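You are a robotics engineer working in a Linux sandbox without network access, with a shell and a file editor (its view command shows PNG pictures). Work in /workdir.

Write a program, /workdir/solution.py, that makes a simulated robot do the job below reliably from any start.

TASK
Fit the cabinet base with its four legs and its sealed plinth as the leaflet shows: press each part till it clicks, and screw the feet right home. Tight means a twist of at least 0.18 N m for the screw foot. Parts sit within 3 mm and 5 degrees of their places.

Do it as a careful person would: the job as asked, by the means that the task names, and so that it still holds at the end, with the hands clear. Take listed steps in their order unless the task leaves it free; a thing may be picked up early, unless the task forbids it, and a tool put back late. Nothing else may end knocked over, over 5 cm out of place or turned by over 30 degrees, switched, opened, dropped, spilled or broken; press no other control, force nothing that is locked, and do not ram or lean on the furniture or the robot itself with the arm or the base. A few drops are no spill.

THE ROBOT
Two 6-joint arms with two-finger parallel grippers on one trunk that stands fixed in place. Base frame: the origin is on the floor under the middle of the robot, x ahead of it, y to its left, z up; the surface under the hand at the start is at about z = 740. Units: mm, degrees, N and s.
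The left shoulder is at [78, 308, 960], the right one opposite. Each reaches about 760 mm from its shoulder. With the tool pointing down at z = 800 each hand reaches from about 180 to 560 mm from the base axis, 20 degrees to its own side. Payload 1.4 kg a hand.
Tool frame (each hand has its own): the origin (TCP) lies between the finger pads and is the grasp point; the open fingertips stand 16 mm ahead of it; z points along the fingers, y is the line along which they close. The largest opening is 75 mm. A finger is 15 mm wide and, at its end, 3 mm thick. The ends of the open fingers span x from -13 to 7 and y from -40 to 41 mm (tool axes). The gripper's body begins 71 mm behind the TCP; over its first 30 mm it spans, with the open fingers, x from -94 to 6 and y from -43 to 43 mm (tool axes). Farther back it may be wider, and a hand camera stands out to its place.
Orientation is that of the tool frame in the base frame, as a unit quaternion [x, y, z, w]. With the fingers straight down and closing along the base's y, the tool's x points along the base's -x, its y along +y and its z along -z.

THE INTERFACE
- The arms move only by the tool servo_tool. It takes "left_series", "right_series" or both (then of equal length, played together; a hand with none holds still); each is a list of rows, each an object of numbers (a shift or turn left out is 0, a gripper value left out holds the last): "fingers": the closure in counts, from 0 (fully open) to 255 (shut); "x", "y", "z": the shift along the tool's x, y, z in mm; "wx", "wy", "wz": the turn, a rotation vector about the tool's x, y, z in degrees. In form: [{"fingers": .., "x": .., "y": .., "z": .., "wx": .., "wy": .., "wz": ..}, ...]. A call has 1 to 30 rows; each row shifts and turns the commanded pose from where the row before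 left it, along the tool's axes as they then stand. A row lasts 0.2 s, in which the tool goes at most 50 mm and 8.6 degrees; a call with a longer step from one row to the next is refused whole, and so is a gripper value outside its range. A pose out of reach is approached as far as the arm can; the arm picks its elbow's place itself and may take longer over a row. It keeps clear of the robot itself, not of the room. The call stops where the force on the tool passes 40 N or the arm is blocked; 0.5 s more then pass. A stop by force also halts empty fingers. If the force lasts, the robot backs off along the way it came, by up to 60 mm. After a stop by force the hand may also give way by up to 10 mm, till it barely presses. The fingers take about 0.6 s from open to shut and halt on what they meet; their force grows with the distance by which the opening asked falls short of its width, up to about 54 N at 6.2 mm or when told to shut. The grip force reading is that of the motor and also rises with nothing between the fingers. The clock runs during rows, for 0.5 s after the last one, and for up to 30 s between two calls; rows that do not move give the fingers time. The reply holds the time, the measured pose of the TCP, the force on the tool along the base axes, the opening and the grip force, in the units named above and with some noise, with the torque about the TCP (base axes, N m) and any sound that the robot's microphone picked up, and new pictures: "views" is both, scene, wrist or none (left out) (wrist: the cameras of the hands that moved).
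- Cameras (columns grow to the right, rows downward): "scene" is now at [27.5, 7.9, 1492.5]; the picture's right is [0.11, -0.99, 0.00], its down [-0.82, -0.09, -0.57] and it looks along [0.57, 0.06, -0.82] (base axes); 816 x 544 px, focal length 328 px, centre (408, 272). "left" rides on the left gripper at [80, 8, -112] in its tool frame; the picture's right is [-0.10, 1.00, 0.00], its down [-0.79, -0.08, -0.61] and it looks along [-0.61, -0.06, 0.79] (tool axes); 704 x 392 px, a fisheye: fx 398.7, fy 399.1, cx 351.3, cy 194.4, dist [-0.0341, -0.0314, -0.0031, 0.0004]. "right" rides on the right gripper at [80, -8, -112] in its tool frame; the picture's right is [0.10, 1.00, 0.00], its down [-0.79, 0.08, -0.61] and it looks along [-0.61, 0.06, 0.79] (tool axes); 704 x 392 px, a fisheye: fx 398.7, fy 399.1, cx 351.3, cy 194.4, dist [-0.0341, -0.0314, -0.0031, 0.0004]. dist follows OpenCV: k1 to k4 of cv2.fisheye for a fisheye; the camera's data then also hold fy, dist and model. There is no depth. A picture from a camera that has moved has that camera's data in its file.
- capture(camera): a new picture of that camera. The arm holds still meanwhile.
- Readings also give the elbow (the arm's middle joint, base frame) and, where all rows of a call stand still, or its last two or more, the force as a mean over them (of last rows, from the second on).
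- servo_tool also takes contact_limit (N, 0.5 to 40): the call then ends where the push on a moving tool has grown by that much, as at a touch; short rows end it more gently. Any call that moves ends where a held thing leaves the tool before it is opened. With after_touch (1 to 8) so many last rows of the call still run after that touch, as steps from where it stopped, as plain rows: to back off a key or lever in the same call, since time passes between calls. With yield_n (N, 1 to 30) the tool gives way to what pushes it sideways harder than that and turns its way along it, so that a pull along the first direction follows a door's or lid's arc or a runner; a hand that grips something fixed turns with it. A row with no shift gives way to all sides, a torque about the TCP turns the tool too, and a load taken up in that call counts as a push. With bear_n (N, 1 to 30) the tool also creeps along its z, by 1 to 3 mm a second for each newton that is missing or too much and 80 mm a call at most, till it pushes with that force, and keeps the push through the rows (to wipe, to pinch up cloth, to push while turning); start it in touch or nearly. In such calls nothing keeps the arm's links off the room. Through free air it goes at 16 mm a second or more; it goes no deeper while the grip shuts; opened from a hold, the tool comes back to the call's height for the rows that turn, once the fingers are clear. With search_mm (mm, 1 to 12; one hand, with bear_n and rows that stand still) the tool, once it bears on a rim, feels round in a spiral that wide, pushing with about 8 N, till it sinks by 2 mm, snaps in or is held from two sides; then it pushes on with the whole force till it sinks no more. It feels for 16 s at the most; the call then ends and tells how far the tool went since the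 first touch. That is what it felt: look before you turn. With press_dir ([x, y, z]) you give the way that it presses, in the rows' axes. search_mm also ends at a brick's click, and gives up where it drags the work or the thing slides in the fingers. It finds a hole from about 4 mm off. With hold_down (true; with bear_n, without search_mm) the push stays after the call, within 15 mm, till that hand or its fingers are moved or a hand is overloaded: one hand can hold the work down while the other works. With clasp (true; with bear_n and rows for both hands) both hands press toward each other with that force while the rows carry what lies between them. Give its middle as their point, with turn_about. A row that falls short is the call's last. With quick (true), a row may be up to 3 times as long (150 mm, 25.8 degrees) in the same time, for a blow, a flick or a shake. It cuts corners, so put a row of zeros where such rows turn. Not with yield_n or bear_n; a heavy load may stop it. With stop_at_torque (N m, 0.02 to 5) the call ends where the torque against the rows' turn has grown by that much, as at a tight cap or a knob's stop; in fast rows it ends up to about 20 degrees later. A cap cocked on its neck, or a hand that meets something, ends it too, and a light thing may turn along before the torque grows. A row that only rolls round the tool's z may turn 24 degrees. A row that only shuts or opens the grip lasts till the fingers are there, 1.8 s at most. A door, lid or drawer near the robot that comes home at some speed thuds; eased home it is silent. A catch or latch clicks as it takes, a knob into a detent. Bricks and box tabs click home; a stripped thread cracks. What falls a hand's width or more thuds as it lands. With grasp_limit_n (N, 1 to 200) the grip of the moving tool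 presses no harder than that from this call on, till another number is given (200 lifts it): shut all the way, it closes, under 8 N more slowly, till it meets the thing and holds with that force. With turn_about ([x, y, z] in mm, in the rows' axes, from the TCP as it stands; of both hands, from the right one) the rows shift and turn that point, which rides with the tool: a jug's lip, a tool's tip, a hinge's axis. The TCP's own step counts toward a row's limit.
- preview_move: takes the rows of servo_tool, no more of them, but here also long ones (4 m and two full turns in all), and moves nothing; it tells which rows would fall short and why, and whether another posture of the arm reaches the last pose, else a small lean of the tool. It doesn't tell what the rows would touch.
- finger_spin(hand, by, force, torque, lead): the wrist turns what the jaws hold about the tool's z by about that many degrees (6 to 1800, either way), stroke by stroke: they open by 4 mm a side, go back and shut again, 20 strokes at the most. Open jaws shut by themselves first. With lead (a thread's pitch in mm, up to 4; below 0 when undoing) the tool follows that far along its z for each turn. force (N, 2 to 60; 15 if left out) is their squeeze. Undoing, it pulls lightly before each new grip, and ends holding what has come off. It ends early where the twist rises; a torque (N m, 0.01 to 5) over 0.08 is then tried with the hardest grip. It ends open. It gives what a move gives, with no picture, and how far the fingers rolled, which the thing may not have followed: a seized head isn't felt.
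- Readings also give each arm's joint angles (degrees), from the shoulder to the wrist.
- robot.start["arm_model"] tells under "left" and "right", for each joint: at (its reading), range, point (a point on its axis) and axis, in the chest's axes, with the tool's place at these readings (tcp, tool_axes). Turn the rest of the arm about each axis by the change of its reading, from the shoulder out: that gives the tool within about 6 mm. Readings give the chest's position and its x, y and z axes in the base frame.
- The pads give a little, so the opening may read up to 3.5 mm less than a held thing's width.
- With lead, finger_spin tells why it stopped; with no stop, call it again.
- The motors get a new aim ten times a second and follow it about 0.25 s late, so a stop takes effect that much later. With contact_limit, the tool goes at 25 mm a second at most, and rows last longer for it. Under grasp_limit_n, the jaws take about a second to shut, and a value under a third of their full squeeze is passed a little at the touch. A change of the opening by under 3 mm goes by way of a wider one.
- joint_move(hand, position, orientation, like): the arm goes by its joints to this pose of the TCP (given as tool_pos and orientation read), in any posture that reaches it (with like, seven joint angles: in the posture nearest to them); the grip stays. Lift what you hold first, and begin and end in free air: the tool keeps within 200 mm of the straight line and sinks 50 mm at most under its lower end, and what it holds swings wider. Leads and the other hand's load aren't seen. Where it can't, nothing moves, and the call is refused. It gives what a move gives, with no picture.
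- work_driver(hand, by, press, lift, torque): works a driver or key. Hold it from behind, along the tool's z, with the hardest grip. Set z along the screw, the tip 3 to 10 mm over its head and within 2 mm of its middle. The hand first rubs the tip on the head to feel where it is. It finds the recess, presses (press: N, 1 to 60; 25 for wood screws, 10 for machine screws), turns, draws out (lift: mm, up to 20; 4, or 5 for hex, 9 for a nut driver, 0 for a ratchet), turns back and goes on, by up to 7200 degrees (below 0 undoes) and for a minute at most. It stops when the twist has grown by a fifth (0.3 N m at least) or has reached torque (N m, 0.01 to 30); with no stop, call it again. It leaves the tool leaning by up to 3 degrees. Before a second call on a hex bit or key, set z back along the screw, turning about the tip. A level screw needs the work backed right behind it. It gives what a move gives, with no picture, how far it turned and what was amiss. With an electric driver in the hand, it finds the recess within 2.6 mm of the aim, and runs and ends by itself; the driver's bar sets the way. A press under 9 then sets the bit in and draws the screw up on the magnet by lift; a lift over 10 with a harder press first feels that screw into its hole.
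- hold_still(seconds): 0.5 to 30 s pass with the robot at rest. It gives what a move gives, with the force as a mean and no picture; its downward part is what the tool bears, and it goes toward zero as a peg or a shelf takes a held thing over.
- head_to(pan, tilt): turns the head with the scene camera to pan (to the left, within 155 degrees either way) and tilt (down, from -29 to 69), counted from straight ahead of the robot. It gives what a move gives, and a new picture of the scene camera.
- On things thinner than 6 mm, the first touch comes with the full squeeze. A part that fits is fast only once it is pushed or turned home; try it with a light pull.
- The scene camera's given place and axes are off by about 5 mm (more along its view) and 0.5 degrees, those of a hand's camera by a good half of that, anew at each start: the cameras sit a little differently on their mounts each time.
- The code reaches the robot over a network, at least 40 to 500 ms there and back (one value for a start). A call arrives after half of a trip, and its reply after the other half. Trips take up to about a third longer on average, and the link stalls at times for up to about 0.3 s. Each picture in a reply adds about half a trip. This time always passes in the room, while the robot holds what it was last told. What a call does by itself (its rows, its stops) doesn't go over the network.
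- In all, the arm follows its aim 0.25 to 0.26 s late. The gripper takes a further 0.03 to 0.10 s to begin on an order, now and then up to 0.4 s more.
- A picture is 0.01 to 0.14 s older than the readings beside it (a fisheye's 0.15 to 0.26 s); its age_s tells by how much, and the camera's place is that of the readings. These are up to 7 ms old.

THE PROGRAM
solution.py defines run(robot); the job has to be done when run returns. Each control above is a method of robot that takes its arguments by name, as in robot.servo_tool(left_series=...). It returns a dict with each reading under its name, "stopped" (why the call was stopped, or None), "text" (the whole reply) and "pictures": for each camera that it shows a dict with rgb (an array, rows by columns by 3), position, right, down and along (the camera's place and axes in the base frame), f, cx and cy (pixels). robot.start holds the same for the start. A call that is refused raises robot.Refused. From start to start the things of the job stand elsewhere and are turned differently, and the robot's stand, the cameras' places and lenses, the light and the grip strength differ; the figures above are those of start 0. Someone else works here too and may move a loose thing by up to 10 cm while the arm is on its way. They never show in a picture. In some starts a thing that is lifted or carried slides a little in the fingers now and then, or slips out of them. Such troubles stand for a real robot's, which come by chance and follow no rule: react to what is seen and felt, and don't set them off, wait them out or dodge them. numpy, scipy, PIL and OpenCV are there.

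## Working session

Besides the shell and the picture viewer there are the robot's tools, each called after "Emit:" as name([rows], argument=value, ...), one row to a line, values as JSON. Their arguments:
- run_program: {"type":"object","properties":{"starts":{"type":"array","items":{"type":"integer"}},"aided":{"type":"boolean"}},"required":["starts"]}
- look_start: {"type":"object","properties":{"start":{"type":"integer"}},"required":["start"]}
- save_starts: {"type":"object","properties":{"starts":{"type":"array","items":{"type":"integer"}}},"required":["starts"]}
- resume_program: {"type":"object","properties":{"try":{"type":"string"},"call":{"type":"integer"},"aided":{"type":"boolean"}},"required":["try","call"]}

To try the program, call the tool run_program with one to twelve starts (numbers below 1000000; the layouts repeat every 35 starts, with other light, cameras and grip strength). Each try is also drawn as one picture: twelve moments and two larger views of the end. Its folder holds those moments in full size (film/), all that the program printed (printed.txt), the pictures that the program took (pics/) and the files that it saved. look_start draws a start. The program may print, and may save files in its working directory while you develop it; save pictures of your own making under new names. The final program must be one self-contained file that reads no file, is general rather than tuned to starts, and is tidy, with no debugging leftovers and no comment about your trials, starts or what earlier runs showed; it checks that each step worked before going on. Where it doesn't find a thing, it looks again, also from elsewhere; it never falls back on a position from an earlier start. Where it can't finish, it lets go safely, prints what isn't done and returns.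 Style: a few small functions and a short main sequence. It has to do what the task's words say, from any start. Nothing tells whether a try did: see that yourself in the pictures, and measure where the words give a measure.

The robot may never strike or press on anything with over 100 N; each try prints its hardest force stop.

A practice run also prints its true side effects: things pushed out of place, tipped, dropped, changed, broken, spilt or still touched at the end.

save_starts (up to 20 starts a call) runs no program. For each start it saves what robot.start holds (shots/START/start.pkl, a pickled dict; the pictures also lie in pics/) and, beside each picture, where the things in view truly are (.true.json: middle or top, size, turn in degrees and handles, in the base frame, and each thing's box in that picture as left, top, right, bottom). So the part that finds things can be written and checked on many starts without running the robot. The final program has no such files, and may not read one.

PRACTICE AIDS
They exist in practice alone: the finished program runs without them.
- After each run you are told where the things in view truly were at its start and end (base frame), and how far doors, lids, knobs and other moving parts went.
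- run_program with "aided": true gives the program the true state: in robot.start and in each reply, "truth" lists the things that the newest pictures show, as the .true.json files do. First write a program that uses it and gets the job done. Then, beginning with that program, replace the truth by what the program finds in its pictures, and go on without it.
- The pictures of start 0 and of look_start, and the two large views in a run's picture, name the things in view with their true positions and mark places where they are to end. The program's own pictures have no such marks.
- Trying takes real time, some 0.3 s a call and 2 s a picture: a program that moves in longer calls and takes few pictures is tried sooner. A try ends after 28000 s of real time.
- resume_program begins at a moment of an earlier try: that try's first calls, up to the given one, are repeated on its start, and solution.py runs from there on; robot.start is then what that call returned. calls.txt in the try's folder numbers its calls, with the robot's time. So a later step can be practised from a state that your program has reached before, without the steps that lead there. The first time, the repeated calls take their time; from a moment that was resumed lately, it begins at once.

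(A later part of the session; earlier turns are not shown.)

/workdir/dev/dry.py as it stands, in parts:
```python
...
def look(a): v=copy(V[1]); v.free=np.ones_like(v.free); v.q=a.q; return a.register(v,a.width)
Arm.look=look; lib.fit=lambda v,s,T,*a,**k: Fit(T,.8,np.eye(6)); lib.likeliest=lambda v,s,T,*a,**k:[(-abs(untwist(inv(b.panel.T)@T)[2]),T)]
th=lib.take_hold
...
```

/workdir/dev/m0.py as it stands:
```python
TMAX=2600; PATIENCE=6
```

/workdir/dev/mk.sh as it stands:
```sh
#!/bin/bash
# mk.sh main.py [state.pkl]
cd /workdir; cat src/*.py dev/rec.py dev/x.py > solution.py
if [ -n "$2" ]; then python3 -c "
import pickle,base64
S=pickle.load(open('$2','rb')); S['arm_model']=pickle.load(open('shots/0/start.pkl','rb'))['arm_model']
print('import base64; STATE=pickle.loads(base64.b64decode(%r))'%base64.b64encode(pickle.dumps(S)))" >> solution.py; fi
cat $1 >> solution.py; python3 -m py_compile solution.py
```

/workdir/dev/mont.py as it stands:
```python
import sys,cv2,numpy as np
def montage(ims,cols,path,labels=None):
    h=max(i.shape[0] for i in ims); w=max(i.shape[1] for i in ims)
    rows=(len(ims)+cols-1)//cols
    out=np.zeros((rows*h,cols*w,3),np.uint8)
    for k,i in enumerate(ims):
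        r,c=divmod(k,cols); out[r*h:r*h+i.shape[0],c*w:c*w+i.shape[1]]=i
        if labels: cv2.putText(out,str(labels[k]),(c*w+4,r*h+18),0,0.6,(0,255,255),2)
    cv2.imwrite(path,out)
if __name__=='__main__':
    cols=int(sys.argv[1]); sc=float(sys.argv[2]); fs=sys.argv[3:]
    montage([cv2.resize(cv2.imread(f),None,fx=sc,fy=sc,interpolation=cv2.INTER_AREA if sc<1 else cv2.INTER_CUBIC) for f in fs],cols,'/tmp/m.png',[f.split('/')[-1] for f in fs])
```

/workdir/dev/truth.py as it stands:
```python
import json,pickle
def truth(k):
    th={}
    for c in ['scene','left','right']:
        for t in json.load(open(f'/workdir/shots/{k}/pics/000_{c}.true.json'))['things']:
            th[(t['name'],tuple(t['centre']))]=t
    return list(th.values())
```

```bash
cd /workdir; cat src/h_grasp.py src/i_insert.py
```

```text
# ---------------------------------------------------------------- picking things up

@dataclass(eq=False)
class Grip:
    T: np.ndarray   # the tool's pose in the thing's frame
    width: float
    cost: float

    @property
    def opening(self):
        return min(OPEN, self.width + 20)


def grips_at(point, width, pitches, yaws=(0,), cost=0):
    return [Grip(shift(point) @ downward(yaw, pitch) @ shift(-PINCH), width, cost + abs(pitch) / 2)
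            for yaw, pitch in product(yaws, pitches)]


def grips_along(shape, height, width, yaws):
    """Grips across a long thing; the hand may lean further where it is nearer to an end."""
    body = hand_balls(width)[-13:]
    grips = [grip for x in range(-80, 81, 40)
             for grip in grips_at((x, 0, height), width, range(-30, 71, 10), yaws, abs(x) / 2)]
    return [grip for grip in grips if (shape.distance(carry(grip.T, body[:, :3])) > body[:, 3]).all()]


STEEP = range(-30, 61, 15)
GRIPS = {SOCKET: grips_at(9.5 * Z, 38, range(-40, 71, 10)) + grips_at(-5.5 * Z, 56, range(60, 301, 10)),
         TUBE: grips_at(24 * Z, 32, range(-135, 136, 15)),
         FOOT: grips_at(13 * Z, 51, range(-180, 180, 10)),
         CLIP: grips_at(2.5 * Z, 39.5, STEEP, (70, 90, 110, 250, 270, 290))
         + grips_at((0, 8.7, 2.5), 57, STEEP, (0, 180)),
         BOARD: grips_along(BOARD, 28, 16, (0, 180)),
         STRIP: grips_along(STRIP, 1, 20, (0,))}
SYMMETRIES = {SOCKET: SPINS, TUBE: SPINS, FOOT: SPINS, CLIP: [np.eye(4), turn(Y * 180)],
              BOARD: [np.eye(4)], STRIP: [np.eye(4), turn(Z * 180)]}


def above(T, height):
    """A tool pose raised in the plane between its fingers."""
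    return shift(height * unit(Z - T[:3, 1] * T[2, 1])) @ T


def awkwardness(bench, arm, T, opening, ignore, rise):
    """A cost for working at a tool pose, coming from some way above it (infinite: impossible)."""
    if T[2, 2] > -0.3 or abs(T[2, 1]) > 0.6 or arm.joints_for(T, 4) is None:
        return np.inf
    postures = [arm.joints_for(above(T, up), 4) for up in (0, rise / 2, rise)]
    if any(q is None for q in postures):
        return np.inf
    balls = np.array([arm.balls(q, opening) for q in postures])
    tips = norm(balls[0, :, :3] - T[:3, 3], axis=1) < 55
    gap = min(bench.clearance(balls[:, tips], ignore).min() + 5, bench.clearance(balls[:, ~tips], ignore).min())
    if gap < 4:
        return np.inf
    room = np.min([np.array(postures) - arm.limits[0], arm.limits[1] - postures])
    stretch = max(0, -30 - min(q[2] for q in postures))
    sight = np.linspace(carry(T, arm.mount[:3, 3]), carry(T, 28 * X) - 30 * Z, 14)[:10]
    blind = bench.clearance(np.c_[sight, [4] * 10], ignore) < 0
    return 100 / min(gap, 15) + 100 / room + stretch + abs(postures[0][4:]).sum() / 15 + 40 * blind


def ways_to_hold(bench, thing, T, rise=50, holds=None):
    """For each (arm, grip) that can take or leave a thing at a pose: the least cost, and that one
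    of the thing's equivalent poses which has it."""
    ways = {}
    for arm, grip in holds or product(bench.arms, GRIPS[thing.shape]):
        for same in (T @ symmetry for symmetry in SYMMETRIES[thing.shape]):
            cost = awkwardness(bench, arm, same @ grip.T, grip.opening, [thing], rise) + grip.cost / 2
            if cost < ways.get((arm, grip), [np.inf])[0]:
                ways[arm, grip] = cost, same
    return ways


SLIPS = np.array([shift(PINCH + (x, 0, z)) @ turn(Y * angle) @ shift(-PINCH)
                  for x, z, _ in disc(12, 1.5) for angle in (-12, -6, 0, 6, 12)])


def check_grip(arm, views):
    """Sees how the held thing sits in the fingers; the first view is the arm's own."""
    shape, views = arm.held.shape, [copy(view) for view in views]
    spread = 1, 5, 1 + 3 * (shape is CLIP and arm.width < 45), 5, 0.5 * len(views) ** 2, 5
    for view in views:
        view.T = inv(views[0].tool) @ view.T
    found = fit(views, shape, arm.grip, spread, (4, 3, 2))
    for angle in (-7.5, 0, 7.5) if shape in (FOOT, CLIP) else (0,):
        for _, guess in likeliest(views, shape, arm.grip @ turn(Z * angle), SLIPS, 2, 3):
            slipped = fit(views, shape, guess, spread, (7, 5, 3, 2, 2), prior=arm.grip)
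            found = slipped if slipped.support > found.support + 0.01 else found
    [show(f'h{k}', v, [(shape, found.T)]) for k, v in enumerate(views)]; print('  inhand', round(found.support, 2), untwist(inv(arm.grip) @ found.T), arm.width)  #DBG
    if found.support < 0.25:
        raise Setback(f"the {shape.name} has moved in the fingers")
    arm.grip = found.T


def approach(bench, arm, T):
    """Takes the open hand to above a pose, with the other arm out of the way."""
    park(bench, bench.other(arm))
    travel(bench, arm, arm.reach(above(T, 50)), OPEN)


def look_again(bench, arm, thing):
    """Sees from close by exactly where a loose thing is."""
    view, shape, screens = arm.look(), thing.shape, bench.around(thing)
    poses = [slide(view, shape, thing.T @ turn(Z * angle), 30, 1.5, screens)[1] for angle in (-7.5, 0, 7.5) if shape.rings]
    spread = (3, 3, 3, 6, 6, 1.5) if shape in LEGS else (0.3, 0.3, 3 if shape.rings else 0.5, 4, 4, 1)
    found = best_fit(fit([view], shape, T, spread, screens=screens, prior=thing.T) for T in [thing.T, *poses])
    show('p', view, [(shape, found.T)]); print('pick', shape.name, arm.side, thing.at, round(tilt(thing.T)), round(found.support, 2), untwist(inv(thing.T) @ found.T))  #DBG
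    if found.support < 0.33:
        raise bench.lose(thing)
    thing.T = aligned(found.T[:3, 3], found.T[:3, 2], thing.T[:3, 1]) if shape in LEGS else found.T


def take_hold(bench, arm, thing, grip):
    arm.move(thing.T @ grip.T, 8, grip.opening)
    arm.settle(thing.T @ grip.T)
    if apart(arm.tool, thing.T @ grip.T) > 5:
        raise bench.lose(thing)
    arm.set_fingers(0)
    arm.send([], rest=2)
    print('  grip', arm.width, untwist(inv(thing.T @ grip.T) @ arm.tool))  #DBG
    if abs(arm.width + 1 - grip.width) > 4:
        raise bench.lose(thing)
    arm.held, arm.grip, arm.span = thing, inv(grip.T), arm.width
    if thing.shape in LEGS:   # the fingers square a round thing up
        arm.grip = aligned(arm.grip[:3, 3] * [1, 0, 1], arm.grip[:3, 2] * [1, 0, 1], arm.grip[:3, 1])


def pick_up(bench, arm, thing, grip):
    approach(bench, arm, thing.T @ grip.T)
    look_again(bench, arm, thing)
    take_hold(bench, arm, thing, grip)
    arm.move(above(arm.tool, 45), 8)
    if thing.shape.rings:
        check_grip(arm, [arm.look()])


def withdraw(arm, rise=50):
    """Lifts the hand, or draws it back where it cannot reach any higher."""
    paths = (arm.line(arm.tool, above(arm.tool @ shift(-back * Z), rise - back)) for back in (0, rise / 2, rise))
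    arm.follow(next(filter(None, paths), []))


def let_go(arm):
    """Eases off, opens the fingers and lifts them clear."""
    arm.relax()
    if arm.held:
        arm.held.T, arm.held = arm.tool @ arm.grip, None
    arm.set_fingers(arm.width + 20)
    withdraw(arm)


# ---------------------------------------------------------------- changing the grip

RESTS = {SOCKET: (27, 113), TUBE: (0, 93), FOOT: (52,)}   # the tilts at which parts lie still


def resting_places(bench, thing):
    """Some random poses in which a thing would rest on a free part of the bench."""
    shape, bare = thing.shape, KDTree(bench.bare[:, :2])
    supports = [None] * 8 + bench.all(PANEL) + bench.all(TRAY) * (not shape.rings)
    for support in CHANCE.choice(supports, 3000):
        spot = carry(support.T, CHANCE.uniform(-1, 1, 3) * [60, 30, 0]) if support else CHANCE.choice(bench.bare)
        T = standing(shape, turn(Z * CHANCE.uniform(0, 360)) @ turn(Y * CHANCE.choice(RESTS.get(shape, [0]))), spot)
        points = carry(T, shape.points[::10])
        if support or bare.query((points[:, None] + disc(25, 25))[..., :2])[0].max() < 12:
            if all(other.shape.distance(carry(inv(other.T), points)).min() > 25
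                   for other in bench.things if other not in (thing, support)):
                yield T


def set_down(bench, arm, T):
    """Leaves the held thing at rest in a pose."""
    travel(bench, arm, arm.reach(above(T @ inv(arm.grip), 40)))
    arm.hop(shift(4 * Z) @ T @ inv(arm.grip))
    arm.move(shift(-5 * Z) @ arm.tool, 1.5, load=0)
    thing = arm.held
    let_go(arm)
    thing.T, thing.seat = T, None


def cheapest(first, second):
    """The least cost of a hold that two sets of ways have in common, and that hold."""
    return min(((first[hold][0] + second[hold][0], hold) for hold in first if hold in second),
               key=lambda way: way[0], default=(np.inf, None))


def put_aside(bench, arm):
    """Sets the held thing down wherever there is room."""
    hold = arm, Grip(inv(arm.grip), arm.width, 0)
    for k, T in enumerate(resting_places(bench, arm.held)):
        ways = ways_to_hold(bench, arm.held, T, 50, [hold])
        if ways and ways[hold][0] < 20 + k / 10:
            return set_down(bench, arm, ways[hold][1])
    raise Setback(f"there is no room to put the {arm.held.shape.name} down")


def fetch(bench, thing):
    """Takes a thing that no proper grip suits with a skewed or shallow one, and puts it somewhere handier."""
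    for scale in np.linspace(0.5, 1.3, 20):
        grips = [Grip(grip.T @ twist(scale * CHANCE.uniform(-1, 1, 6) * [0, 10, 15, 14, 0, 16]), grip.width, 0)
                 for grip in CHANCE.choice(GRIPS[thing.shape], 1500)]
        grips = [grip for grip in grips
                 if thing.shape.distance(carry(grip.T, 15 * Z + np.outer((-1, 1), Y) * (grip.width / 2 - 2))).max() < 0]
        ways = ways_to_hold(bench, thing, thing.T, 50, product(bench.arms, grips))
        if ways:
            (arm, grip), (_, thing.T) = min(ways.items(), key=lambda way: way[1][0])
            print('fetch', scale, len(ways), arm.side, untwist(grip.T), 180 - tilt(thing.T @ grip.T))  #DBG
            pick_up(bench, arm, thing, grip)
            return put_aside(bench, arm)
    bench.lose(thing)
    raise Setback(f"a {thing.shape.name} is out of reach")


def regrip(bench, thing, now, wanted):
    """Puts a thing down so that it comes nearer to being held in one of the wanted ways."""
    onward, hold = dict(wanted), None
    for k, T in zip(range(150 if now else 0), resting_places(bench, thing)):
        ways = ways_to_hold(bench, thing, T)
        rest = 100 + cheapest(ways, onward)[0]
        for hold, (cost, same) in ways.items():
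            if cost + rest < onward.get(hold, [np.inf])[0]:
                onward[hold] = cost + rest, same
        cost, hold = cheapest(now, onward)
        if cost < 200 + 6 * k:
            break
    if hold is None:
        return fetch(bench, thing)
    print('regrip', k, round(cost), hold[0].side, round(180 - tilt(hold[1].T)), hold[1].width, onward[hold][1][:3, 3], round(tilt(onward[hold][1])))  #DBG
    thing.T = now[hold][1]
    pick_up(bench, hold[0], thing, hold[1])
    set_down(bench, hold[0], onward[hold][1])


# ---------------------------------------------------------------- putting a part in its seat

PLINTH = [93.3 * Y]
SEATS = {shape: [shift(place + height * Z) for place in places] for shape, height, places in (   # in the leaflet's order
    (SOCKET, 6.5, HOLES), (TUBE, 45, HOLES), (CLIP, 36, HOLES[:2]), (FOOT, 82, HOLES), (BOARD, 46, PLINTH), (STRIP, 91, PLINTH))}
DEPTH = {SOCKET: 11, TUBE: 17, CLIP: 55.5, FOOT: 21.5, BOARD: 13.5, STRIP: 8}   # how far a part goes in


def offset(bench, arm, seat):
    """How far the held thing's lower end is from its place in the seat."""
    tip = arm.held.shape.bottom * Z
    return carry(arm.tool @ arm.grip, tip) - carry(bench.panel.T @ seat, tip)


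def landmarks(bench, view, screens):
    """What a view shows of the panel and of the leg that is nearest to the hand, as one shape."""
    hole = min(carry(bench.panel.T, HOLES), key=lambda hole: norm(hole - view.tool[:3, 3]))
    parts = [bench.panel] + [part for part in bench.all(SOCKET, TUBE) if part.home and norm(part.at - hole) < 60]
    edges = [seen_edges(view, part.shape, bench.panel.T @ part.seat, set(screens) - {part}) for part in parts]
    return Shape("landmarks", boxes=PANEL.boxes, step=99, marks=moved_edges(np.vstack(edges), inv(bench.panel.T)))


def panel_in(bench, view):
    """The panel's pose as a view has it; once the plinth board is home, that has the last word."""
    for arm in (arm for arm in bench.arms if arm.held):
        arm.held.T = arm.tool @ arm.grip
    screens = [thing for thing in bench.around(bench.panel) if thing.shape not in (TRAY, LEAFLET)]
    found = fit([view], landmarks(bench, view, screens), bench.panel.T, (0.3, 0.3, 0.5, 3, 3, 1),
                (12, 8, 5, 3, 2), prior=level(bench.panel.T, TABLE + 18))
    show('t', view, [(landmarks(bench, view, screens), found.T)]); print('  panel', round(found.support, 2), found.count, untwist(inv(bench.panel.T) @ found.T))  #DBG
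    if found.support < 0.42:
        raise Setback("the panel is not where it was")
    for board in (board for board in bench.all(BOARD) if board.home):
        seen = fit([view], BOARD, found.T @ board.seat, (1, 1, 0.5, 2, 2, 1), screens=set(screens) - {board})
        show('b', view, [(BOARD, seen.T)]); print('  board', round(seen.support, 2), seen.count, untwist(inv(found.T @ board.seat) @ seen.T))  #DBG
        if seen.support > 0.35:
            return seen.T @ inv(board.seat)
    return found.T


def sight(bench, arm):
    """Looks at the panel and at the held thing; the other hand watches a long one too."""
    views = [arm.look()]
    bench.move_panel(panel_in(bench, views[0]))
    if not arm.held.shape.rings:
        views.append(arm.hide_in(bench.other(arm).look()))
        views[1].T = bench.panel.T @ inv(panel_in(bench, views[1])) @ views[1].T
    check_grip(arm, views)


def post_watcher(bench, arm):
    """Takes the other hand to where it best sees the held thing and the panel."""
    watcher = bench.other(arm)
    blank = watcher.look()

    def doubt(q):
        view, total = copy(blank), 0
        view.T, view.free = watcher.camera_at(q), blank.free.copy()
        arm.hide_in(view)
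        held = Thing(arm.held.shape, shift(-20 * Z) @ arm.tool @ arm.grip)
        for thing, screens in ((held, []), (bench.panel, [held])):
            edges = seen_edges(view, thing.shape, thing.T, screens)
            slopes = edge_slopes(view, edges, held.T) / [1, 1, 2.5, 1, 1, 0.5]
            total += np.trace(inv(slopes.T @ slopes + 0.1 * np.eye(6)))
        return total

    for q in sorted(vantages(bench, watcher, carry(arm.tool, arm.grip[:3, 3]) - 20 * Z, (270, 350), 40), key=doubt)[:5]:
        try:
            print('watch', q, doubt(q))  #DBG
            return travel(bench, watcher, q, OPEN)
        except Setback:
            continue
    raise Setback("the other hand cannot watch")


def hover(bench, arm, seat):
    """Brings the held thing above its seat; gives the handiest of the seat's equivalent poses."""
    thing, rise = arm.held, DEPTH[arm.held.shape] + 25
    hold = arm, Grip(inv(arm.grip), arm.width, 0)
    ways = ways_to_hold(bench, thing, bench.panel.T @ seat, rise, [hold])
    if not ways:
        raise Setback(f"the {thing.shape.name} sits badly in the fingers")
    stand_off = 15 * Y * (thing.shape is BOARD)
    travel(bench, arm, arm.reach(ways[hold][1] @ shift(stand_off) @ inv(arm.grip) + shift(rise * Z) - np.eye(4)))
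    if not thing.shape.rings:
        post_watcher(bench, arm)
    seat = inv(bench.panel.T) @ ways[hold][1]
    sight(bench, arm)
    return seat


def misfit(bench, arm, seat):
    """How far sideways of their places the held thing's ends are."""
    shape = arm.held.shape
    ends = [shape.bottom * Z] if shape.rings else [115 * X, -115 * X]
    return norm((carry(arm.tool @ arm.grip, ends) - carry(bench.panel.T @ seat, ends))[:, :2], axis=1).max()


def enter(bench, arm, seat):
    """Dips the held thing into the seat's mouth, trying round about it until it slips in."""
    shape, depth, clicks = arm.held.shape, DEPTH[arm.held.shape], arm.clicks
    for k in range(12):
        poised = shift((depth + 4) * Z + carry(turn(Z * 137.5 * k), np.sqrt(max(k - 1, 0)) * X)) @ seat
        for _ in range(5):
            arm.hop(bench.panel.T @ poised @ inv(arm.grip))
            if misfit(bench, arm, poised) < 1.2:
                sight(bench, arm)
            state(bench, arm, poised, 'poised')  #DBG
            if misfit(bench, arm, poised) < 0.9:
                break
        arm.move(shift(-(9 + offset(bench, arm, poised)[2]) * Z) @ arm.tool, 1.5, load=0)
        state(bench, arm, seat, f'dip {k}')  #DBG
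        arm.send([arm.aim + arm.lead_for(arm.q, carry(arm.grip, shape.bottom * Z), -(7 if shape is STRIP else 3) * Z)])
        state(bench, arm, seat, f'bear {k}')  #DBG
        miss = offset(bench, arm, seat)
        if thread_takes(bench, arm, seat) if shape is FOOT else arm.clicks > clicks or miss[2] < depth - 4 and norm(miss[:2]) < 4:
            return
        arm.relax()
    raise Setback(f"the {shape.name} does not go in")


def push(bench, arm, seat, force):
    """Bears down on the held thing with a force, following it down."""
    height = max(offset(bench, arm, seat)[2] - 3, 0)
    q = arm.reach(shift(height * Z) @ bench.panel.T @ seat @ inv(arm.grip))
    arm.send([q + arm.lead_for(q, carry(arm.grip, arm.held.shape.bottom * Z), -force * Z)] * 2)
    state(bench, arm, seat, f'push {force}')  #DBG


def press_home(bench, arm, seat, clicks):
    """Presses harder and harder until there are more than so many clicks, or the thing is at its stop."""
    if offset(bench, arm, seat)[2] > 12:
        arm.move(shift(5 * Z) @ bench.panel.T @ seat @ inv(arm.grip), 5, load=0)
    for force in range(4, 13 if arm.held.shape in (CLIP, BOARD) else 29, 4):
        if arm.clicks <= clicks:
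            push(bench, arm, seat, force)
    return arm.clicks > clicks


def inspect(bench, arm, thing):
    """Looks at a thing in its seat; gives the twist that leads from home to where it is."""
    view, shape, screens = arm.look(), thing.shape, bench.around(thing)
    bench.move_panel(panel_in(bench, view))
    home, fits = bench.panel.T @ thing.seat, []
    heights = [shift(up * Z) for up in np.arange(-1, DEPTH[shape] + 2)]
    spread = (0.3, 0.3, 5, 0.5, 0.5, 4) if shape.rings else (1, 1, 0.5, 1, 1, 3)
    for angle in {FOOT: (-7.5, 0, 7.5), CLIP: range(-180, 180, 6)}.get(shape, [0]):
        for _, T in likeliest([view], shape, home @ turn(Z * angle), heights, 2, 1, screens):
            fits.append((fit([view], shape, T, spread, (5, 3, 2), screens), 1 if angle else 1.06))
    found = max(fits, key=lambda item: (item[0].support - 0.3) * item[0].count * item[1])[0]
    show('f', view, [(shape, found.T)]); print('  inspect', shape.name, round(found.support, 2), found.count, untwist(inv(home) @ found.T), tr(shape, home[:3, 3]))  #DBG
    if found.support < 0.33:
        raise bench.lose(thing)
    thing.T = found.T
    return untwist(inv(home) @ found.T)
```

```bash
cd /workdir; cat src/j_screw.py src/k_main.py dev/x.py dev/rec.py
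```

```text
# ---------------------------------------------------------------- screwing a foot home

LEAD = 5.0    # mm a turn
TIGHT = 0.36  # N m beyond the joints' friction, which leaves a margin over the 0.18 asked for


def spin(arm, T, grip, angle, step, lead=0.0):
    """As much as can be reached of the path that turns a grip clockwise about a pose's axis."""
    path = []
    for turned in np.linspace(0, angle, int(abs(angle) / step) + 2)[1:]:
        q = arm.joints_for(T @ twist([0, 0, -turned, 0, 0, -turned * lead / 360]) @ grip, 1)
        if q is None:
            break
        path.append(q)
    return path


def thread_takes(bench, arm, seat):
    """Gives the held foot a first turn and tries it with a light pull."""
    foot, clicks = shift(-1 * Z) @ arm.tool @ arm.grip, arm.clicks
    arm.follow(spin(arm, foot, inv(arm.grip), 40, 6, LEAD), load=arm.lead_for(arm.q, PINCH, -3 * Z))
    state(bench, arm, seat, 'turned')  #DBG
    arm.relax()
    started = inv(bench.panel.T) @ arm.tool @ arm.grip
    arm.move(shift(5 * Z) @ arm.tool, 2, load=0)
    if arm.clicks < clicks:   # the pull has drawn the tube out of its socket's catch
        if not press_home(bench, arm, started, arm.clicks):
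            min(bench.all(TUBE), key=lambda tube: apart(tube.T, foot)).home = False
        return True
    sight(bench, arm)
    state(bench, arm, seat, 'pulled')  #DBG
    return offset(bench, arm, seat)[2] < DEPTH[FOOT] - 0.5


def longest_stroke(bench, foot):
    """The arm and the grip (in the seat's frame) that can turn a foot furthest, and how far."""
    strokes, home = [], bench.panel.T @ foot.seat
    for arm, grip in product(bench.arms, grips_at(13 * Z, 51, range(-15, 61, 15))):
        tools = [turn(-Z * angle) @ grip.T for angle in range(0, 360, 10)]
        free = [awkwardness(bench, arm, home @ tool, 70, [foot], 30) < 70 for tool in tools]
        strokes += [(arm, tool, 10 * (2 * free + [False])[k:].index(False) - 10 - grip.cost) for k, tool in enumerate(tools)]
    arm, tool, angle = max(strokes, key=lambda stroke: stroke[2])
    if angle < 20:
        raise Setback("there is no room to turn a foot")
    return arm, tool, angle


def wind(arm, path, free):
    """Turns the gripped foot along a path of single degrees, briskly while it is known to run free
    and then feeling its way; gives the angle turned and whether the foot bears the twist."""
    turned, borne, hard_steps = 0, 0.2, 0
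    while turned < len(path) - 1:
        goal = min(max(free, turned + (2 if borne > 0.24 else 4 if borne > 0.06 else 12)), len(path) - 1)
        stopped = arm.follow(path[goal:turned:-8][::-1], load=arm.lead_for(path[goal], PINCH, -3 * Z), stop_at_torque=0.6)
        borne = arm.torque[2] - SLACK * STIFFNESS / 1000 @ abs(path[goal] - path[goal - 1])
        print('    wind', goal, arm.torque[2], round(borne, 2), (arm.aim - arm.q)[5].round(1), arm.force)  #DBG
        hard_steps = hard_steps + 4 if stopped else (hard_steps + 1) * (borne > 0.24)
        if hard_steps > 7 or hard_steps > 1 and borne > TIGHT:
            return goal, True
        turned, free = goal, 0
        if stopped:
            turned, borne = int(np.argmin(norm(np.array(path) - arm.q, axis=1))), 0.2
    return turned, False


def screw_home(bench, foot):
    """Screws a started foot in, stroke by stroke, until it is down and tight."""
    arm, tool, stroke = longest_stroke(bench, foot)
    print('stroke', arm.side, stroke, tilt(tool))  #DBG
    park(bench, bench.other(arm))
    travel(bench, arm, arm.reach(above(bench.panel.T @ foot.seat @ tool, DEPTH[FOOT] + 28)), 70)
    for _ in range(int(2000 / stroke) + 2):
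        height = inspect(bench, arm, foot)[5] + 1
        start = shift(height * Z) @ bench.panel.T @ foot.seat
        arm.settle(start @ tool)
        arm.set_fingers(0)
        turned, tight = wind(arm, [arm.q] + spin(arm, start, tool, stroke, 1, LEAD), int((height - 1) * 360 / LEAD))
        arm.relax()
        arm.set_fingers(70)
        if tight:
            withdraw(arm)
            foot.home = inspect(bench, arm, foot)[5] < 1
            if foot.home:
                return
        else:
            arm.follow(spin(arm, start @ twist([0, 0, -turned, 0, 0, -turned * LEAD / 360]), tool, -turned, 8))
    raise Setback("a foot does not get tight")


# ---------------------------------------------------------------- the job

PATIENCE = 20   # how many setbacks are put up with


def set_up(bench):
    """Finds the panel, calibrates on it and notes what the hands have to keep off."""
    bench.things, bench.scene_error = bench.all(STAND), np.eye(4)
    for arm in bench.arms:
        park(bench, arm)
    scene = bench.scene()
    seen = find_panel(scene)
    if seen is None:
        bench.robot.head_to(pan=CHANCE.uniform(-15, 15), tilt=CHANCE.uniform(50, 65))
        raise Setback("the base panel is not to be seen")
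    bench.panel = Thing(PANEL, seen, np.eye(4))
    bench.things.append(bench.panel)
    calibrate(bench, scene)
    scene = overview(bench)
    seen = find_panel(scene)
    if seen is None or apart(seen, bench.panel.T) > 8:
        raise Setback("the base panel has been moved")
    find_furnishings(bench, scene)


def choose(bench, shape):
    """Shares the loose parts of a kind out among their seats; gives the next part and its seat, each
    with the ways to hold the part there.  Tall parts go to the least handy seats first."""
    things = [thing for thing in bench.all(shape) if thing.seat is None]
    seats = [seat for seat in SEATS[shape] if not any(thing.seat is seat for thing in bench.all(shape))]
    if not things:
        raise Setback(f"no {shape.name} is to be seen")
    now = [ways_to_hold(bench, thing, thing.T) for thing in things]
    astray = [thing for thing in things if (abs(carry(inv(bench.panel.T), thing.at)) < 140).all()]
    then = [ways_to_hold(bench, (astray + things)[0], bench.panel.T @ seat, DEPTH[shape] + 25) for seat in seats]
    costs = np.array([[min(cheapest(first, second)[0], 300) for second in then] for first in now])
    order = min(permutations(range(len(seats)), len(things)), key=lambda order: costs[range(len(things)), order].sum())
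    pairs = [(things[i] not in astray, len(then[k]) * (-1 if shape is SOCKET else 1), i, k)
             for i, k in enumerate(order) if then[k]]
    print('choose', shape.name, costs.round().tolist(), [len(w) for w in now], [len(w) for w in then], order)  #DBG
    if not pairs:
        raise Setback(f"the place for a {shape.name} cannot be reached")
    *_, i, k = min(pairs)
    return things[i], now[i], seats[k], then[k]


def draw_near(bench, arm):
    """Slides the panel towards the robot by the held socket, if its far seats are hard to reach."""
    wanted = max(carry(bench.panel.T, PLINTH)[0, 0] - 515, carry(bench.panel.T, HOLES)[:, 0].max() - 545)
    rim, way = carry(bench.panel.T, PANEL.points * [1, 1, 0] - 5 * Z), 0
    fitted = [thing for thing in bench.things if thing.seat is not None]

    def gap(way):
        return bench.clearance(np.c_[rim - way * X, 0 * rim[:, 0]], fitted)

    while way < wanted and gap(way + 5) > min(6, gap(0) - 2) and awkwardness(
            bench, arm, shift(-(way + 5) * X) @ arm.tool, 60, [bench.panel], 50) < 100:
        way += 5
    if way > 20:
        arm.relax()
        before = arm.tool
        arm.move(shift(-way * X) @ before, 5, load=0)
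        bench.move_panel(level(arm.tool @ inv(before) @ bench.panel.T, TABLE + 18))
        print('drawn', wanted, way, untwist(bench.panel.T), arm.force, arm.torque)  #DBG


def looks_home(bench, arm, thing):
    off = inspect(bench, arm, thing)
    return off[5] + 2 * abs(off[1]) * (not thing.shape.rings) < 2.2 and abs(off[2]) * (thing.shape is CLIP) < 2


def finish(bench, arm, place):
    """Presses the held part home, lets go of it and, unless it has clicked, looks at it."""
    thing = arm.held
    if press_home(bench, arm, place, 0) and thing.shape is SOCKET:
        draw_near(bench, arm)
    let_go(arm)
    if arm.clicks < 1 and not looks_home(bench, arm, thing):
        raise Setback(f"a {thing.shape.name} is not quite home")
    thing.T, thing.home = bench.panel.T @ thing.seat, True


def put_in(bench, shape):
    """Brings a loose part into its seat; a foot is only started in its thread."""
    for _ in range(6):
        thing, now, seat, then = choose(bench, shape)
        hold = cheapest(now, then)[1]
        if hold:
            break
        regrip(bench, thing, now, then)
    else:
        raise Setback(f"no grip was found for a {shape.name}")
    (arm, grip), thing.T = hold, now[hold][1]
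    print('plan', shape.name, arm.side, seat[:2, 3], 'pitch', round(180 - tilt(grip.T)), grip.T[:3, 3], grip.width)  #DBG
    pick_up(bench, arm, thing, grip)
    arm.clicks, place = 0, hover(bench, arm, seat)
    thing.seat = seat
    enter(bench, arm, place)
    return let_go(arm) if shape is FOOT else finish(bench, arm, place)


def put_right(bench, thing):
    """Presses a part again that is not home yet; a clip or the board is lifted and put in anew."""
    ways = ways_to_hold(bench, thing, bench.panel.T @ thing.seat)
    if not ways:
        raise Setback(f"the {thing.shape.name} cannot be reached")
    (arm, grip), (_, same) = min(ways.items(), key=lambda way: way[1][0])
    symmetry, loose = inv(bench.panel.T @ thing.seat) @ same, thing.shape in (CLIP, BOARD)
    approach(bench, arm, shift((thing.at - same[:3, 3]) * Z) @ same @ grip.T)
    thing.home = looks_home(bench, arm, thing) and loose
    if not thing.home:
        thing.T = pose(same[:3, :3], thing.at) if thing.shape in LEGS else thing.T @ symmetry
        take_hold(bench, arm, thing, grip)
        arm.clicks, place = 0, thing.seat @ symmetry
        if loose:
            arm.move(above(arm.tool, DEPTH[thing.shape] + 25 - offset(bench, arm, place)[2]), 5)
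            enter(bench, arm, hover(bench, arm, thing.seat))
        finish(bench, arm, place)


def fit_next(bench, shape):
    """Takes the next step with the parts of a kind."""
    thing = next((thing for thing in bench.all(shape) if thing.seat is not None and not thing.home), None)
    if thing is None:
        put_in(bench, shape)
    elif shape is FOOT:
        screw_home(bench, thing)
    else:
        put_right(bench, thing)


def free_hands(bench):
    """Puts down what the hands still hold, and parks them."""
    for arm in sorted(bench.arms, key=lambda arm: arm.held is not None):
        thing = arm.held
        arm.send([])
        if thing and abs(arm.width - arm.span) < 5 and not (thing.seat is not None and arm.clicks > 0):
            arm.relax()
            withdraw(arm, 50 + 25 * (thing.shape is CLIP))
            put_aside(bench, arm)
        elif thing or arm.tool[2, 3] < TABLE + 140:
            let_go(arm)
            if thing and thing.seat is None:
                bench.lose(thing)
        park(bench, arm)


def unfinished(bench):
    return [shape for shape, seats in SEATS.items() if sum(thing.home for thing in bench.all(shape)) < len(seats)]


def work(bench):
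    """Goes on with the job from where it stands."""
    if not bench.all(TRAY):
        set_up(bench)
    free_hands(bench)
    while unfinished(bench):
        shape = unfinished(bench)[0]
        if not shape.rings:   # long parts show better now that the small ones have been cleared away
            bench.things = [thing for thing in bench.things if thing.shape is not shape or thing.seat is not None]
        take_stock(bench)
        checkpoint(bench)  #DBG
        fit_next(bench, shape)


def run(robot):
    bench = Bench(robot)
    bench = resume(robot, bench)  #DBG
    for _ in range(PATIENCE):
        try:
            work(bench)
            break
        except (Setback, robot.Refused) as setback:
            print("Setback:", setback)
            print(traceback.format_exc().count('File'), [f.name for f in traceback.extract_tb(setback.__traceback__)])  #DBG
    for _ in range(3):
        with suppress(Setback, robot.Refused):
            free_hands(bench)
            break
    left = ", ".join(shape.name for shape in unfinished(bench))
    print(f"Not done: {left}" if left else "The legs and the plinth are fitted.")
def tr(shape,near):
    return [(t['centre'],t['yaw'],t['tilt']) for t in TRUTH['t'] or [] if t['name']=={'sealing strip':'plinth seal'}.get(shape.name,shape.name) and norm(np.array(t['centre'])-near)<50],[(t['centre'][:2],t['yaw']) for t in TRUTH['t'] or [] if 'panel' in t['name']]
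def state(b,a,seat,tag=''):
    goal=b.panel.T@seat; P=inv(goal)@a.tool@a.grip; o=offset(b,a,seat); print('   ',tag,o,'rot',untwist(P)[:3],'F',a.force,tr(a.held.shape,goal[:3,3])[0] if tag in('poised','pulled') else '')
def checkpoint(b):
    b.arms[0].send([]); dump(b); print('== t',_LOG[-1][2]['t'],'cpu',round(time.process_time()),'home',sum(t.home for t in b.things))
    if _LOG[-1][2]['t']>TMAX or sum(t.home for t in b.things)>=NMAX: raise KeyError('stop')
def resume(robot,b): return restore(robot,STATE) if 'STATE' in globals() else b
TMAX=2600; NMAX=99
_run=run
@harness
def run(robot):
    if 'STATE' in globals(): restore(robot,STATE)
    _run(robot)
# ---- development harness
import pickle, sys, time, traceback
np.set_printoptions(precision=1,suppress=True,linewidth=200)
_LOG=[]; _VIEWS=[]; _OUT=open('log.txt','w'); _print=print
def print(*a): _print(f'[{_N[0]}]',*a,file=_OUT,flush=True)
_N=[0]; TRUTH={}
class Rec:
    def __init__(s,r): s._r=r; s.start=r.start; s.Refused=r.Refused; TRUTH['t']=r.start.get('truth')
    def __getattr__(s,n):
        def f(**k):
            r=getattr(s._r,n)(**k); _N[0]+=1
            if r.get('truth'): TRUTH['t']=r['truth']
            _LOG.append((n,k,{a:b for a,b in r.items() if a!='pictures'}))
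            ex=[l for l in r['text'].split('\n') if not l.startswith(('t:','left_','right_','chest','head','taken','stops so far','left joints','right joints'))]
            if ex or r['stopped']: print('   >>',ex,r['stopped'])
            return r
        return f
_look=Arm.look
def _l(s,*a,**k):
    v=_look(s,*a,**k); _VIEWS.append(dict(n=_N[0],side=s.side,T=v.T,q=v.q,tool=v.tool,w=s.width,truth=TRUTH['t'])); v.n=_N[0]; return v
Arm.look=_l
def show(name,view,items,size=420,gamma=.6,pad=1.3,screens=()):
    px=[view.project(seen_edges(view,s,T,screens if k else ())[:,:3]) for k,(s,T) in enumerate(items)]
    a=np.vstack([p for p,(s,T) in zip(px,items) if s is not PANEL or len(items)==1])
    if not len(a): a=np.array([[0,0],[700,390.]])
    c=(a.min(0)+a.max(0))/2; r=max(10,(a.max(0)-a.min(0)).max()/2*pad); k=size/2/r*(-1 if view.lens is not None else 1)
    M=np.array([[k,0,size/2-k*c[0]],[0,k,size/2-k*c[1]]])
    im=(view.rgb[...,::-1]/255)**gamma*255; im[view.free<.5,0]+=25
    im=np.ascontiguousarray(np.clip(cv2.warpAffine(np.float32(im),M,(size,size),flags=cv2.INTER_CUBIC),0,255).astype(np.uint8))
    for p,col in zip(px,[(0,0,255),(0,255,0),(255,255,0),(0,255,255)]*9):
        for u in p@M[:,:2].T+M[:,2]: cv2.circle(im,tuple(int(x*8) for x in u),7,col,-1,cv2.LINE_AA,3)
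    cv2.imwrite(f'd{_N[0]:04d}_{name}.jpg',im)
def dump(bench,name='state'):
    pickle.dump(dict(n=_N[0],things=[(t.shape.name,t.T,(t.seat,t.home)) for t in bench.things],scene_error=bench.scene_error,extra=dict(table=bench.table,bare=bench.bare),
        arms=[{**{k:getattr(a,k) for k in('errors','mount','aim','lean','play','grip')},'held':bench.things.index(a.held) if a.held in bench.things else None} for a in bench.arms]),open(f'{name}{_N[0]:04d}.pkl','wb'))
def restore(robot,S):
    from numpy import array
    robot.start.setdefault('arm_model',S['arm_model']); robot.start['pictures']={h:dict(rgb=np.zeros((9,9,3)),f=1,cx=0,cy=0,position=[0,0,0],along=[0,0,1.],down=[0,1.,0]) for h in('left','right')}
    b=Bench(robot); sh={s.name:s for s in globals().values() if isinstance(s,Shape)}
    b.things=[mkthing(sh[n],T,f) for n,T,f in S['things']]; b.panel=[t for t in b.things if t.shape is PANEL][0]; b.scene_error=S['scene_error']; b.__dict__.update(S.get('extra',{}))
    for a,d in zip(b.arms,S['arms']):
        a.__dict__.update(d); a.held=None if d['held'] is None else b.things[d['held']]
    _N[0]=S['n']; return b
def harness(main):
    def run(robot):
        t0=time.time(); c0=time.process_time()
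        try: main(Rec(robot))
        except Exception: print(traceback.format_exc()); _print('EXC',traceback.format_exc()[-300:])
        print('real',time.time()-t0,'cpu',time.process_time()-c0,'pics',len(_VIEWS))
        pickle.dump((_LOG,_VIEWS),open('log.pkl','wb'))
    return run
def true_things(truth):
    sh={s.name:s for s in (SOCKET,TUBE,FOOT,CLIP,BOARD)}; out=[]
    for t in truth:
        if t['name'] in sh:
            T=shift(t['centre'])@turn(Z*t['yaw'])@shift({'plinth clip':-8.5*Y,'plinth board':5*Y}.get(t['name'],0*Y)); out.append(Thing(sh[t['name']],T))
    return out
def mkthing(s,T,f):
    if not isinstance(f,tuple): f=(np.eye(4) if s is PANEL else None,False)
    return Thing(s,T,f[0] if f[0] is None or s is PANEL else min(SEATS[s],key=lambda x:apart(x,f[0])),f[1])
```

```bash
cd /workdir/dev; sed -i 's/Fit(T,.8,np.eye(6))/Fit(T,.8,99,np.eye(6))/' dry.py; cat lib.py ds.py t41.py | head -90; ls /tmp/things*.pkl | wc -l; (timeout 500 python3 dry.py 4 8 > /tmp/d4.txt 2>&1 & timeout 500 python3 dry.py 29 8 > /tmp/d29.txt 2>&1; wait); tail -n 25 /tmp/d4.txt /tmp/d29.txt | cut -c1-200
```

```text
import glob,sys,pickle,json,os
os.environ['OMP_NUM_THREADS']='1'; os.environ['OPENBLAS_NUM_THREADS']='1'
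sys.path.insert(0,'/workdir/dev')
for _f in sorted(glob.glob('/workdir/src/*.py')): exec(compile(open(_f).read(),_f,'exec'))
from mont import montage
np.set_printoptions(precision=2,suppress=True,linewidth=200)
def loadpic(f):
    d=json.load(open(f[:-4]+'.json')); d['rgb']=cv2.imread(f)[...,::-1]; return View(d)
def draw(view,items,size=300,gamma=.6,pad=1.25,flip=True,screens=()):
    px=[view.project(seen_edges(view,s,T,screens)[:,:3]) for s,T in items]
    a=np.vstack(px)
    if not len(a): a=np.array([[0,0],[700,390.]])
    c=(a.min(0)+a.max(0))/2; r=max(10,(a.max(0)-a.min(0)).max()/2*pad); k=size/2/r*(-1 if flip and view.lens is not None else 1)
    M=np.array([[k,0,size/2-k*c[0]],[0,k,size/2-k*c[1]]])
    im=(view.rgb[...,::-1]/255)**gamma*255; im[view.free<.5,0]+=40
    im=np.ascontiguousarray(np.clip(cv2.warpAffine(np.float32(im),M,(size,size),flags=cv2.INTER_CUBIC),0,255).astype(np.uint8))
    for p,col in zip(px,[(0,0,255),(0,255,0),(255,255,0),(0,255,255)]*9):
        for u in p@M[:,:2].T+M[:,2]: cv2.circle(im,tuple(int(x*8) for x in u),7,col,-1,cv2.LINE_AA,3)
    return im
class FakeRobot:
    def __init__(s,k): s.start=pickle.load(open(f'/workdir/shots/{k}/start.pkl','rb'))
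def runviews(R):
    L,V=pickle.load(open(R+'/log.pkl','rb'))
    fs=sorted([f for f in glob.glob(R+'/pics/*.png') if 'scene' not in f and not os.path.basename(f).startswith('000')],key=lambda f:int(os.path.basename(f).split('_')[0]))
    fs=fs[-len(V):]
    for f,v in zip(fs,V): v['f']=f
    return L,V
def getview(v,arm=None):
    w=loadpic(v['f']); w.q=v['q']; w.n=v['n']
    if arm: arm.register(w,v['w'])
    return w
def replay(R,side):
    """yield (call no, aim, q, reply) by integrating rows"""
    k=int(R.split('start')[1].split('_')[0]); L,V=pickle.load(open(R+'/log.pkl','rb')); a=Arm(FakeRobot(k),side); T=a.frames(a.q)[-1]
    for i,(n,kk,r) in enumerate(L):
        if n=='servo_tool' and side+'_series' in kk:
            for row in kk[side+'_series']: T=T@twist([row.get(c,0) for c in ('wx','wy','wz','x','y','z')])
            a.read(r); yield i+1,a.joints_for(T),a.q.copy(),r,a
def loadbench(statefile):
    S=pickle.load(open(statefile,'rb')); k=int(statefile.split('start')[1].split('/')[0].split('_')[0]); b=Bench(FakeRobot(k%35)); sh={s.name:s for s in globals().values() if isinstance(s,Shape)}
    b.things=[mkthing(sh[n],T,f) for n,T,f in S['things']]; b.panel=[t for t in b.things if t.shape is PANEL][0]; b.scene_error=S['scene_error']; b.__dict__.update(S.get('extra',{}))
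    for a,d in zip(b.arms,S['arms']):
        a.__dict__.update(d); a.held=None if d['held'] is None else b.things[d['held']]
    return b
def viewsof(R,b):
    L,V=runviews(R); D={v['n']:v for v in V}
    return (lambda n: getview(D[n],b.arms[D[n]['side']=='right'])),D
def show(*a,**k): pass
def mkthing(s,T,f):
    if not isinstance(f,tuple): f=(np.eye(4) if s is PANEL else None,False)
    return Thing(s,T,f[0] if f[0] is None or s is PANEL else min(SEATS[s],key=lambda x:apart(x,f[0])),f[1])
from lib import *
import lib,time
from truth import truth
KS=[3,4,10,12,19,22,24,28,29,30,31,34]
SH={s.name:s for s in (SOCKET,TUBE,FOOT,CLIP,BOARD,STRIP)}; SH['plinth seal']=STRIP
def load(k,run='024'):
    R=f'/workdir/runs/{run}_start{k}'; b=loadbench(sorted(glob.glob(R+'/state*.pkl'))[0])
    f=sorted(glob.glob(R+'/pics/*scene.png'))[2]
    def sc_():
        v=loadpic(f); v.T=v.T@b.scene_error; [a.hide_in(v) for a in b.arms]; v.hide(STAND.points,4); return v
    for a in b.arms: a.q=READY+[75*a.outward,0,0,0,0,0]
    b.scene=sc_; p=lib.park; lib.park=lambda *a:0; sc=overview(b); lib.park=p
    get,D=viewsof(R,b); V=[get(n) for n in sorted(D)]
    for v in V: v.side=D[v.n]['side']
    return b,sc,V[:20],V[20:]
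from ds import *
ims=[];N=[]
for k in map(int,sys.argv[1:]):
    b,v,C,V=load(k); TT=[t for t in truth(k) if t['name'] in SH]; t0=time.time(); out=[]
    off=b.panel.at-[t['centre'] for t in truth(k) if 'panel' in t['name']][0]-9*Z
    b.things=[t for t in b.things if t.shape not in (BOARD,STRIP)]; pool=[V]
    lib.look_over=lambda b,a,p: pool.pop() if pool else []
    def pr(*a):
        if a[0]=='part': a[2]>.35 and out.append(f'{a[1].split()[1][0]}{a[2]}'+(f'/{a[4]}' if a[4]>6 else '')+'x'*(not a[5]))
        else: out.append(f'{a[1][-5:]}{a[2]}{a[3][2:].round()}')
    lib.print=pr; lib.overview=lambda b:v; survey(b); bad=[]
    for t in b.things:
        if t.shape in WANTED and t.shape is not STRIP:
            tt=min(TT,key=lambda x:norm(x['centre']+off-t.at)); d=t.at-tt['centre']-off; tt['got']=1
            if not(tt['name']==t.shape.name and norm(d)<12 and abs(tilt(t.T)-tt['tilt'])<5 and (t.shape not in(CLIP,) or abs(wrapped(heading(t.T[:3,0])-tt['yaw']))<4)): bad.append((t.shape.name,d.round(),round(tilt(t.T)),tt['tilt'],tt['yaw']))
        if t.shape in (STRIP,BOARD):
            for e in ends_of(t):
                for w in views_of(V,e,[],1): ims.append(draw(w,[(t.shape,t.T)],260,pad=1.1)); N.append(str(k))
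    print(k,round(time.time()-t0),*out,'BAD',bad,'MISSED',[(t['name'],t['centre'],t['tilt']) for t in TT if 'got' not in t])
    pickle.dump([(t.shape.name,t.T) for t in b.things],open(f'/tmp/things{k}.pkl','wb'))
if ims: montage(ims,6,f'/tmp/m{sys.argv[1]}.png',N)
12
==> /tmp/d4.txt <==
Setback: the left arm was x
7 ['run', 'work', 'fit_next', 'put_in', 'enter', 'move', 'follow']
drawn 27.066297491483965 30 [  -0.     -0.    -95.3   419.1  -107.89  758.  ] [0 0 0] [0. 0. 0.]
stroke right 230.0 180.0
stroke right 242.5 165.00000000000003
stroke right 127.5 135.0
Setback: the right arm was x
5 ['run', 'work', 'fit_next', 'screw_home', 'follow']
stroke right 127.5 135.0
stroke left 230.0 180.0
Setback: the left arm was x
5 ['run', 'work', 'fit_next', 'screw_home', 'follow']
stroke left 230.0 180.0
regrip 1 181 right 20 16 [ 415.69 -351.2   811.01] 0
regrip 7 205 left 0 20 [375.38 139.82 773.  ] 0
The legs and the plinth are fitted.
1115 calls 2004.6000000000001 s

==> /tmp/d29.txt <==
regrip 44 461 left 140 56 [468.14  56.82 782.3 ] 113
regrip 12 268 left 70 56 [480.   610.   758.77] 27
fetch 1.0473684210526315 1 right [-14.96 122.11  -8.64 -15.59   0.    19.95] 57.55707058685243
stroke left 202.5 165.0
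stroke right 202.5 165.0
stroke left 232.5 165.00000000000003
Setback: a foot does not get tight
4 ['run', 'work', 'fit_next', 'screw_home']
stroke left 232.5 165.00000000000003
Setback: a foot does not get tight
4 ['run', 'work', 'fit_next', 'screw_home']
stroke left 232.5 165.00000000000003
Setback: a foot does not get tight
4 ['run', 'work', 'fit_next', 'screw_home']
stroke left 232.5 165.00000000000003
Setback: a foot does not get tight
4 ['run', 'work', 'fit_next', 'screw_home']
stroke left 232.5 165.00000000000003
Setback: a foot does not get tight
4 ['run', 'work', 'fit_next', 'screw_home']
stroke left 232.5 165.00000000000003
stroke right 232.5 165.00000000000003
regrip 3 214 right 20 16 [422.93  11.76 804.  ] 0
The legs and the plinth are fitted.
2459 calls 4144.8 s
```

```bash
cd /workdir/dev; (timeout 570 python3 t41.py 3 4 10 12 19 22 > /tmp/a.txt 2>&1 & timeout 570 python3 t41.py 24 28 29 30 31 34 > /tmp/b.txt 2>&1; wait); cat /tmp/a.txt /tmp/b.txt | cut -c1-330; cd ..; dev/mk.sh dev/m0.py
```

```text
3 39 board0.71[   2.  382. -461.  792.] strip0.7[  1. 340. 361. 744.] f0.9 f0.85 f0.82 t0.8 f0.8 t0.78 t0.78 t0.77 t0.73 s0.73 s0.65/7 f0.54/8x f0.38/15x c0.73 c0.73 c0.41x s0.38/12x s0.76/32 s0.62/117 BAD [] MISSED []
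4 42 board0.71[  11.  402. -642.  785.] strip0.55[ -1. 356. 303. 745.] f0.91 t0.85 t0.84 f0.79 f0.77 s0.76 s0.73/25 t0.71 t0.71 s0.65/9 s0.62x c0.84 c0.83 s0.63 f0.52/52x f0.52/52 BAD [] MISSED []
10 100 board0.76[-180.  355. -462.  791.] strip0.51[ 21. 417. 388. 745.] f0.89 t0.84 t0.83 f0.82 f0.81 f0.8 t0.77 t0.77 s0.74 t0.73 s0.62/16x s0.43/13x c0.79 c0.77 c0.42x s0.43/13x s0.66/54 s0.48/19x s0.43/13x s0.43/13x s0.48/19x s0.43/13x s0.43/13x s0.48/19 BAD [('leg socket', array([1., 3., 0.]), 19, 27, -83.0)] MISSED [('leg 
12 113 board0.77[ -17.  372. -447.  792.] strip0.41[ -7. 375. 409. 750.] f0.91 f0.87 t0.84 f0.83 f0.8 t0.8 s0.76 t0.74 s0.73 t0.71 s0.69 s0.66 c0.84 c0.82 BAD [] MISSED [('leg socket', [396.0, 372.0, 768.0], 91)]
19 34 board0.81[ 160.  451. -463.  792.] strip0.63[  1. 399. 404. 747.] f0.91 f0.88 f0.84 f0.84 t0.83 t0.81 t0.81 t0.78 s0.77 t0.76 t0.72 s0.72 s0.68 f0.39x c0.83 c0.81 s0.73/179 BAD [] MISSED []
22 118 board0.74[ -11.  423. -506.  791.] strip0.62[  1. 378. 310. 747.] f0.87 t0.84 f0.8 s0.75 s0.74 t0.73 t0.73 f0.7 t0.68 s0.64 s0.38/18x s0.36/9x c0.8 c0.69 s0.38/18x s0.36/9x f0.69/50 s0.59/30 t0.51/88x t0.46/89x t0.51/88 t0.46/89x BAD [] MISSED []
24 34 board0.7[ 171.  315. -480.  790.] strip0.52[  9. 435. 397. 753.] f0.86 f0.86 f0.83 t0.82 t0.8 f0.8 s0.75/10 s0.75 s0.74/11 t0.72 t0.72 s0.7 c0.79 c0.67 c0.44x c0.43x c0.43x c0.39x BAD [] MISSED []
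28 128 board0.71[  -5.  461. -411.  792.] strip0.51[ -1. 429. 412. 740.] f0.91 f0.88 f0.87 f0.84 t0.76 s0.75 t0.73 t0.69 s0.59x s0.59x s0.51/19x f0.42x c0.8 c0.77 s0.59 s0.59 s0.51/19x s0.37/14x t0.6/60 t0.41/82x s0.4/7x s0.4/174x s0.51/19x s0.37/14x s0.51/19x s0.37/14x s0.65/26 s0.4/174x s0.45x s0.37/14x s0.45x s0.37/14x s0.66/
29 29 board0.77[ -13.  506. -514.  784.] strip0.71[ 11. 470. 456. 747.] f0.89 t0.84 f0.84 t0.83 s0.82 t0.81 t0.81 f0.8 t0.79 t0.79 f0.77 s0.73 s0.69 f0.52x c0.82 c0.77 s0.65/178 BAD [] MISSED []
30 69 board0.69[-180.  440. -664.  790.] strip0.53[  4. 422. 252. 739.] f0.89 f0.85 f0.83 t0.76 t0.73 f0.71 t0.71 s0.7 s0.62/10x s0.6/23x s0.44/14x c0.76 c0.73 s0.62/10 s0.58/23 s0.44/14x s0.62/23 BAD [] MISSED [('leg tube', [554.0, -735.0, 779.0], 0)]
31 41 board0.7[  -4.  430. -488.  785.] strip0.66[ -0. 384. 412. 747.] f0.87 f0.86 f0.85 t0.82 t0.78 t0.77 s0.76 s0.73 s0.73 s0.71/9 t0.67 f0.42/11x c0.76 c0.74 f0.41/11x f0.57/49 BAD [] MISSED []
34 43 board0.76[ 178.  360. -554.  790.] strip0.49[ 12. 384. 354. 749.] f0.88 f0.83 s0.83 f0.81 f0.8 t0.79 t0.78 t0.77 t0.75 s0.7 s0.7 s0.61x c0.8 c0.76 c0.43x s0.61 t0.62/92 BAD [] MISSED []
```

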